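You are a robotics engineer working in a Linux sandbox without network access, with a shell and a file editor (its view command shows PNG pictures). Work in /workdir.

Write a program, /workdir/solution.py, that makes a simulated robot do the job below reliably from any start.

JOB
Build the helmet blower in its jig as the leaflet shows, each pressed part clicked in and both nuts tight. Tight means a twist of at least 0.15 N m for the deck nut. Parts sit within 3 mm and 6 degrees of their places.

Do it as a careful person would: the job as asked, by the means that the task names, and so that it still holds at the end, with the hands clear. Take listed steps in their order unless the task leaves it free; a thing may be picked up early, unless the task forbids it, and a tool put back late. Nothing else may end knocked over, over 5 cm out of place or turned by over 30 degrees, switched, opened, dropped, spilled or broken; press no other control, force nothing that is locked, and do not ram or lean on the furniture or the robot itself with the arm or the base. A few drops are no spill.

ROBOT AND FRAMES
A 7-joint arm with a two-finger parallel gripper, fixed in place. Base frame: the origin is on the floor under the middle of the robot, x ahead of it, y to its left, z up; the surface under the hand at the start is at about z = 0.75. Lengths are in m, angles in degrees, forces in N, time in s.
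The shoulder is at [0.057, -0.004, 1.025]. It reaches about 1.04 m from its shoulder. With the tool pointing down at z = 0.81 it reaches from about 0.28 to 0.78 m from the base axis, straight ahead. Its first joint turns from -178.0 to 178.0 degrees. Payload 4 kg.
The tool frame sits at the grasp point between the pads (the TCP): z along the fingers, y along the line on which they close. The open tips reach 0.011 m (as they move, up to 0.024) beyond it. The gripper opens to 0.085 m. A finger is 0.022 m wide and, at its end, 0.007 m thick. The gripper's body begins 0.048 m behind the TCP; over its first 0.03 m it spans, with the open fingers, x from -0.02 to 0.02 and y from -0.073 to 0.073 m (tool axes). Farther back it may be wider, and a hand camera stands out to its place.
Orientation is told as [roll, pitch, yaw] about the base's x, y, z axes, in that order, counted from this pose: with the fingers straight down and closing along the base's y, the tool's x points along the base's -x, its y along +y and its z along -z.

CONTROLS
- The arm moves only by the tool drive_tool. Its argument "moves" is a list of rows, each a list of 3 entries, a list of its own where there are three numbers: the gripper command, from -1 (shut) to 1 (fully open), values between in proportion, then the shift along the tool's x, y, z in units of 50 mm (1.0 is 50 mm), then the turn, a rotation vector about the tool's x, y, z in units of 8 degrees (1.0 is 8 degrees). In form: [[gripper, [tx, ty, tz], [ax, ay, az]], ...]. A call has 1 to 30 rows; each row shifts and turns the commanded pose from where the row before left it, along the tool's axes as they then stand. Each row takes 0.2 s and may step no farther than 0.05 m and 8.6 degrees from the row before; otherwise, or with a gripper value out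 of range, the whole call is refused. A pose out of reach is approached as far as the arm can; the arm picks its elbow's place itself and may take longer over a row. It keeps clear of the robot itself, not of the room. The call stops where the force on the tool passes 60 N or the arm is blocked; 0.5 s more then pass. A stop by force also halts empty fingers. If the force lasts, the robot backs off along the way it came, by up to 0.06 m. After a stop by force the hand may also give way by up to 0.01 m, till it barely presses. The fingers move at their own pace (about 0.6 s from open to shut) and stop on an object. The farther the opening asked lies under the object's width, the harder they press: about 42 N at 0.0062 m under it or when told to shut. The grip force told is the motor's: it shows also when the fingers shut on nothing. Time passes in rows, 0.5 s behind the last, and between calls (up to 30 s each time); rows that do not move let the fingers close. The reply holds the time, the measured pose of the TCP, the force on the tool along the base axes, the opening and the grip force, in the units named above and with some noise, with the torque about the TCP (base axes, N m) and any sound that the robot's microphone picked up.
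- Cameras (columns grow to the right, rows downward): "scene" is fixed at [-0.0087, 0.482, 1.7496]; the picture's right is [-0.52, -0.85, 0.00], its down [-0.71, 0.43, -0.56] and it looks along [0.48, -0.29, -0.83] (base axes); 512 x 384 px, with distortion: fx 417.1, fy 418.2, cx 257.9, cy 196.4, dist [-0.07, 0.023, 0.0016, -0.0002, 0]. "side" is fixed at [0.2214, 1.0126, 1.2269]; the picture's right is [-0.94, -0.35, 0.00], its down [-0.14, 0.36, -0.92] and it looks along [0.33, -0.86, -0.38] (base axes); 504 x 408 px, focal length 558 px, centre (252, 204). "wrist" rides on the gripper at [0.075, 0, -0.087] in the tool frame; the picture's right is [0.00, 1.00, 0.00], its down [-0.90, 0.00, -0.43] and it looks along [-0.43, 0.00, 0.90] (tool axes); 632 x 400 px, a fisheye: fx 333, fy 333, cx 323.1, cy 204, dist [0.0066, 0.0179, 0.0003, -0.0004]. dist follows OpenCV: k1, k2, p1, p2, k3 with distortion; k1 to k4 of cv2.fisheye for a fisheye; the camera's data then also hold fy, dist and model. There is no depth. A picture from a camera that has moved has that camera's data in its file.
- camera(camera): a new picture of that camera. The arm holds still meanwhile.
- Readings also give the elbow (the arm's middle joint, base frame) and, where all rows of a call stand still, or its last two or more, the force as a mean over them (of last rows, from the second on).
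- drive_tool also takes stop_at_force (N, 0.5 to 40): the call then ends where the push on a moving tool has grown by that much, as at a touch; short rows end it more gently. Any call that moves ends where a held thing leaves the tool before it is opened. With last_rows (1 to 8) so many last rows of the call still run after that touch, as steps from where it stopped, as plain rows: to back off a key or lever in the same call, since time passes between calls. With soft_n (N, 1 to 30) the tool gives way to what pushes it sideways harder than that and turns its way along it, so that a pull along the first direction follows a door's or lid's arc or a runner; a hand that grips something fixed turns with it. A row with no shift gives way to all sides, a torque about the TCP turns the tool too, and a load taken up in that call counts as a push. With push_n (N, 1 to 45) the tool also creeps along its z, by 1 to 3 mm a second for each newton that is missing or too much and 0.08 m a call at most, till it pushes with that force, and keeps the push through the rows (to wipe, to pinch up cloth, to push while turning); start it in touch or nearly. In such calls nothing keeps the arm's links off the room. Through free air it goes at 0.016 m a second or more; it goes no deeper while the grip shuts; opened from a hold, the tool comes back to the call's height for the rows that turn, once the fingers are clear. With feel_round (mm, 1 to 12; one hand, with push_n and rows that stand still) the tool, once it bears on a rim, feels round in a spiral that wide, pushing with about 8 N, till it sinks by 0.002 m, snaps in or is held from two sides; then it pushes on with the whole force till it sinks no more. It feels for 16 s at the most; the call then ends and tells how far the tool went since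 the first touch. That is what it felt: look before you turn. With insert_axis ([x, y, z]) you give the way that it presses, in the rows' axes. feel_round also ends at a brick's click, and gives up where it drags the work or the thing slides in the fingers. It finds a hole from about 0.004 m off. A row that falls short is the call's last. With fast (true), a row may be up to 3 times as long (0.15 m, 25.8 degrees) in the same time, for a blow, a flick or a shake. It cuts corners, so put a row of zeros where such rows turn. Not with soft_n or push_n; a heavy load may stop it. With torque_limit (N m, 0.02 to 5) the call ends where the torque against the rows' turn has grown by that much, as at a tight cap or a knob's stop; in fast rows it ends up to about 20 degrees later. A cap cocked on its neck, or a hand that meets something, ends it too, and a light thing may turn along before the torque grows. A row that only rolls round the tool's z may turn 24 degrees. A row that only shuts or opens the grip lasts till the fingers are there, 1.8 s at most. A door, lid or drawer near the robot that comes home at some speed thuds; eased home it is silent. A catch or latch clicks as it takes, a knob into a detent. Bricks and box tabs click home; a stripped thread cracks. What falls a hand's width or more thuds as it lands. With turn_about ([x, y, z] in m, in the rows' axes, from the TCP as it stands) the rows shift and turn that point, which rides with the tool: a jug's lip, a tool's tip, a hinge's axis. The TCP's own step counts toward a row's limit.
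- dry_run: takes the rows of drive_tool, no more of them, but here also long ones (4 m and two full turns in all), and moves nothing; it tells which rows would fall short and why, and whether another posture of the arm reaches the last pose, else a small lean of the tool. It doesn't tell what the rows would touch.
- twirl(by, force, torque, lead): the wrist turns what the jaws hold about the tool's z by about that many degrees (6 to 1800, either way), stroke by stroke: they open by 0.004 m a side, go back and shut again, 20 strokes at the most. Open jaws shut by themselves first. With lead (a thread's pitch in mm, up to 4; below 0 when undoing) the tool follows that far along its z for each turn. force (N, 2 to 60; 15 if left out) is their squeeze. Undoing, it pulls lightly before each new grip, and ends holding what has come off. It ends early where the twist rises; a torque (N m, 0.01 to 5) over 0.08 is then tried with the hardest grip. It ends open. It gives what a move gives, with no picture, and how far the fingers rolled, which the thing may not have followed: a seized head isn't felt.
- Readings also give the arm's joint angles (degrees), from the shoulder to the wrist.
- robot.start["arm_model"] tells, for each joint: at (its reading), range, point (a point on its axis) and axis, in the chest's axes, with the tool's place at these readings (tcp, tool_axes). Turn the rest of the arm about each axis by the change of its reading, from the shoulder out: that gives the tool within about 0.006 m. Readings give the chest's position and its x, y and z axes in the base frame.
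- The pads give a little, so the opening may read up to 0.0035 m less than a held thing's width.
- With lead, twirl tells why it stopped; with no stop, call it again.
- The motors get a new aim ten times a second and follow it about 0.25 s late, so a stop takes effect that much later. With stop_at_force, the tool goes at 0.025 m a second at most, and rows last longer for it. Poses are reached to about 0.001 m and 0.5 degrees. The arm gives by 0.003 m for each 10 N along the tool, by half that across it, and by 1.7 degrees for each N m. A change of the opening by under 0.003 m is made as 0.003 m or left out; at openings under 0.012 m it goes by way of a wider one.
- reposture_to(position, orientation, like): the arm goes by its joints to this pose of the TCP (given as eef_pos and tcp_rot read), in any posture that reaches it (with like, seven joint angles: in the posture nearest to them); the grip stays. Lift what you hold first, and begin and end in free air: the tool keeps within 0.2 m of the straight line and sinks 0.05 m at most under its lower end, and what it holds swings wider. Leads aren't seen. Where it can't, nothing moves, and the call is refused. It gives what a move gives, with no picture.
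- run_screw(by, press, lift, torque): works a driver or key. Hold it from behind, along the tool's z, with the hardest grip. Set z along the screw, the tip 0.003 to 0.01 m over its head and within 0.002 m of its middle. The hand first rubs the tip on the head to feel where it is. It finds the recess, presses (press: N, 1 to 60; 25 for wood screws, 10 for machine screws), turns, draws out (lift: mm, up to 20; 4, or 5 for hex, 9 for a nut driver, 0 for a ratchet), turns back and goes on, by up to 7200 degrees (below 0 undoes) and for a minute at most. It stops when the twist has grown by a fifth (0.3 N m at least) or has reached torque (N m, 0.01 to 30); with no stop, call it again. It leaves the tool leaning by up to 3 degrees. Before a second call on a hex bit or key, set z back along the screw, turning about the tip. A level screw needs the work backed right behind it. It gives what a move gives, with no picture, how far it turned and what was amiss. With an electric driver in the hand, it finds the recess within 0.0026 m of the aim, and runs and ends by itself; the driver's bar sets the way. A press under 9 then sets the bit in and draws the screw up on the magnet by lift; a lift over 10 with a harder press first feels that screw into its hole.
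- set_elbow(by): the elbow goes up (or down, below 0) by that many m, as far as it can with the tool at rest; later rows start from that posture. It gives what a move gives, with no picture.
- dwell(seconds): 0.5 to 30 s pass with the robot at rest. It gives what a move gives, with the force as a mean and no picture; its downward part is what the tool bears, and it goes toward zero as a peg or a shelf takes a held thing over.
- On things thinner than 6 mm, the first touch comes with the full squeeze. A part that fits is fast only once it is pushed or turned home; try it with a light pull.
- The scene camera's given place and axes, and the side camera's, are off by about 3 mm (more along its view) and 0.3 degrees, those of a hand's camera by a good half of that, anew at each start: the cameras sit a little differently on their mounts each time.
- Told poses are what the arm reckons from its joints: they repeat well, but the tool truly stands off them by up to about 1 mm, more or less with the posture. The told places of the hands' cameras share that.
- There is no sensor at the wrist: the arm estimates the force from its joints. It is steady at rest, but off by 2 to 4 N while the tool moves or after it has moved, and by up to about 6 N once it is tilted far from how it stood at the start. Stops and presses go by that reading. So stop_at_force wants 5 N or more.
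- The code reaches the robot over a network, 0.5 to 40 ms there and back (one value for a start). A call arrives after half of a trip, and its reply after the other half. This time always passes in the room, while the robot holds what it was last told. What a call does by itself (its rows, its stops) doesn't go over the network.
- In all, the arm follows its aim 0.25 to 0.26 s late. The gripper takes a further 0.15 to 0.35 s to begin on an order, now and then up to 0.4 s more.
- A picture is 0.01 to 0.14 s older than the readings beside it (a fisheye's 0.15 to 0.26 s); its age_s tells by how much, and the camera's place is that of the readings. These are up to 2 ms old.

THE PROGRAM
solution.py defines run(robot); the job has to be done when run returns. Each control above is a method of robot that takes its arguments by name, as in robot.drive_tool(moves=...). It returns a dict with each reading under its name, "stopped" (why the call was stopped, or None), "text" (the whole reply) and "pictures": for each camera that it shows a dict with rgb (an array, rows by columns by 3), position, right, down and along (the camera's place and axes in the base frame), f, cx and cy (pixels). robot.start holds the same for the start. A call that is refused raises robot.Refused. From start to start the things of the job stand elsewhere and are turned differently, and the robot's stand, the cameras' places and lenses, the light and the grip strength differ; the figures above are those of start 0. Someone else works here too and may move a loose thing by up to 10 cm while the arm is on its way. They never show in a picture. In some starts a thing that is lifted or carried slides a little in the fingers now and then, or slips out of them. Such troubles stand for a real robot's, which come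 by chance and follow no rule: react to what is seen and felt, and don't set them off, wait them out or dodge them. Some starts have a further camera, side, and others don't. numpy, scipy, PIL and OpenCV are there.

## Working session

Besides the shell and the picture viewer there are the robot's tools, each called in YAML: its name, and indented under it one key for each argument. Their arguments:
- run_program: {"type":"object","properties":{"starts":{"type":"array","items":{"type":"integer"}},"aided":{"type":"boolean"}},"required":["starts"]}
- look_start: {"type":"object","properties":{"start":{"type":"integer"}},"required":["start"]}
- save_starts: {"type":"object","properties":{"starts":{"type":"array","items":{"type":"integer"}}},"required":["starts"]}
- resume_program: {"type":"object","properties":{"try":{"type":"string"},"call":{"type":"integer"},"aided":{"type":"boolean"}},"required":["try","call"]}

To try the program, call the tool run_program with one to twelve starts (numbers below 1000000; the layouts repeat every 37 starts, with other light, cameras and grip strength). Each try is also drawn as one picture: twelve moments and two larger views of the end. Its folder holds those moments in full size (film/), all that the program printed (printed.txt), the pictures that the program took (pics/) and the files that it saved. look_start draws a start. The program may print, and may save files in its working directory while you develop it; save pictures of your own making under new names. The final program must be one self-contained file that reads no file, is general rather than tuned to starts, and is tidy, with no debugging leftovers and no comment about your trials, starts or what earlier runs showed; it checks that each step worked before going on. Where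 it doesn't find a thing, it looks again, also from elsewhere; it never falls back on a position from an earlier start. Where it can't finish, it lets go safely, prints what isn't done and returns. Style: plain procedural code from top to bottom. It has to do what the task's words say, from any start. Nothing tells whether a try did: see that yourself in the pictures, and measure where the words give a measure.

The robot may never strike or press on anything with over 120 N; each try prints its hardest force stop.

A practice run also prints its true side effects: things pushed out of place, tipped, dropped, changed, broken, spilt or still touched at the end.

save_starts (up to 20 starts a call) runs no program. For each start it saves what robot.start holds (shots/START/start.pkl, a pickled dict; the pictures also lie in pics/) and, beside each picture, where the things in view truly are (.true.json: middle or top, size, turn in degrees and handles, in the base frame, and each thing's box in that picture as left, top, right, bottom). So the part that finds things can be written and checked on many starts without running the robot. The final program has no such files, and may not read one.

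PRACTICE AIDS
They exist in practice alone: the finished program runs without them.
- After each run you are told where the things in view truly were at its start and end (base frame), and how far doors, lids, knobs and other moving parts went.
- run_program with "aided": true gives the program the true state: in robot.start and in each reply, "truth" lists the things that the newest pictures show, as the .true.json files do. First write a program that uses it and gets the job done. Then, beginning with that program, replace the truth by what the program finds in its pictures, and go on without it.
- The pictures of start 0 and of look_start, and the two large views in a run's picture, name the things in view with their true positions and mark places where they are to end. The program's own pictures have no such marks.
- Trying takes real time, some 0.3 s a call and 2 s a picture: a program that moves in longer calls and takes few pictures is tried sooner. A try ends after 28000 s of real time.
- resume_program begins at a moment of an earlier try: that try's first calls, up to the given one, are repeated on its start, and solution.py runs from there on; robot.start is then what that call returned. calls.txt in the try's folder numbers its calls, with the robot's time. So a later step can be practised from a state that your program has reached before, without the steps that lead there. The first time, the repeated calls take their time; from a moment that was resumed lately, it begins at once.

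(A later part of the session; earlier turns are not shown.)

View /workdir/dev/ends033_scene.png

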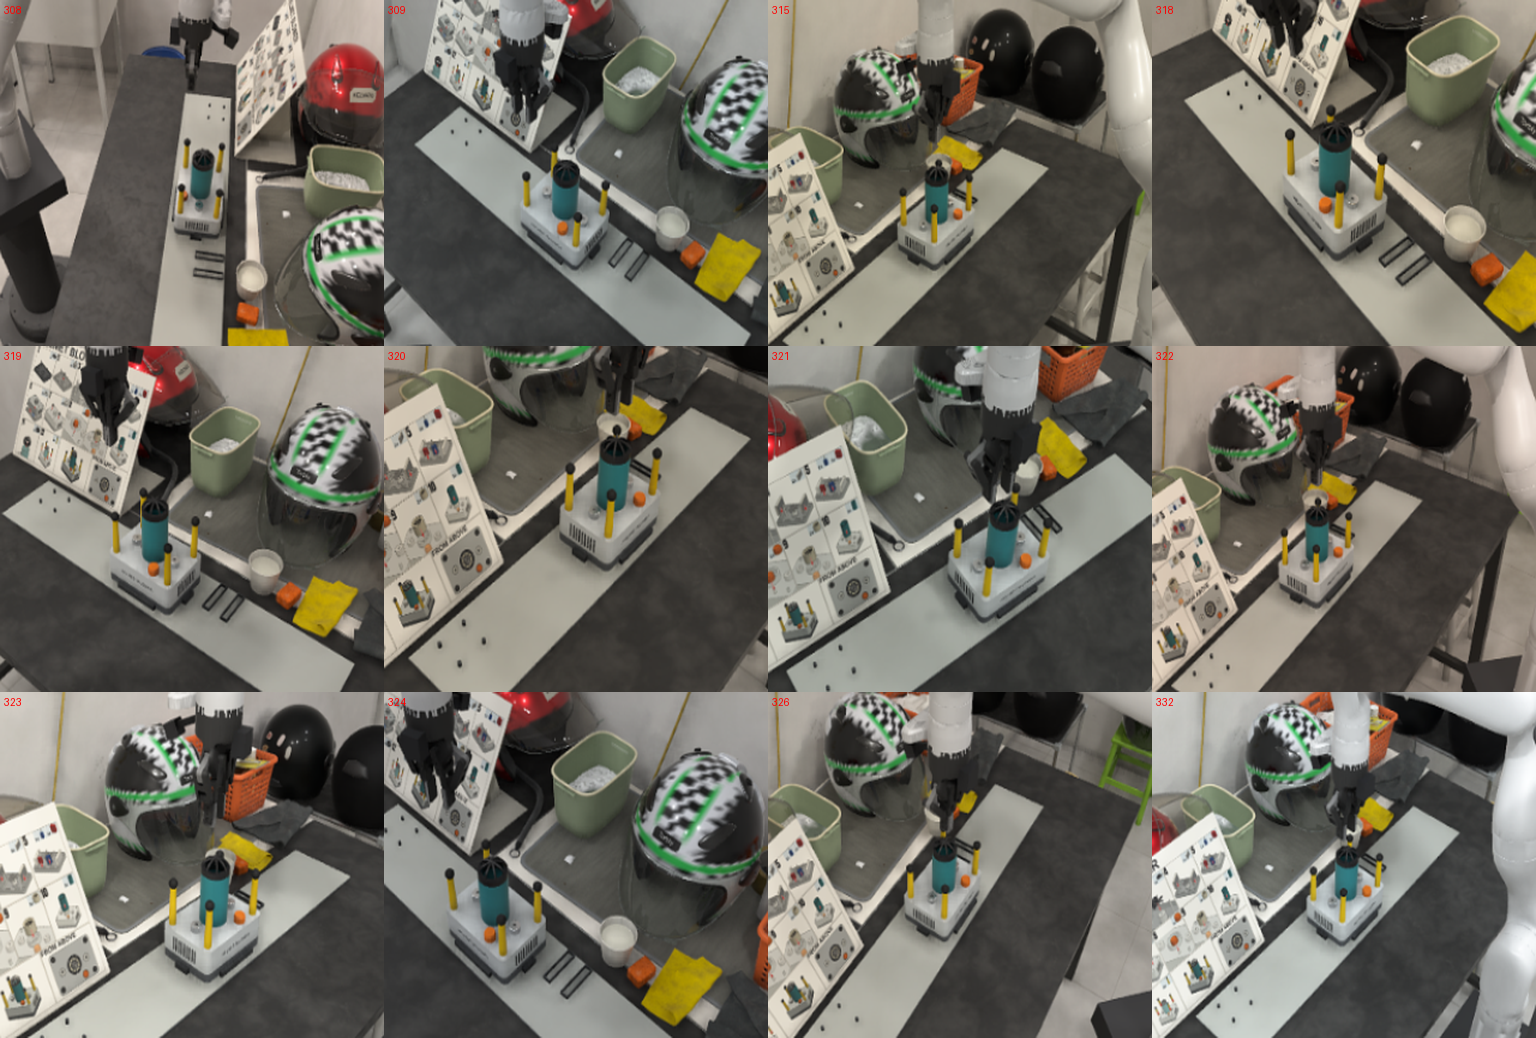

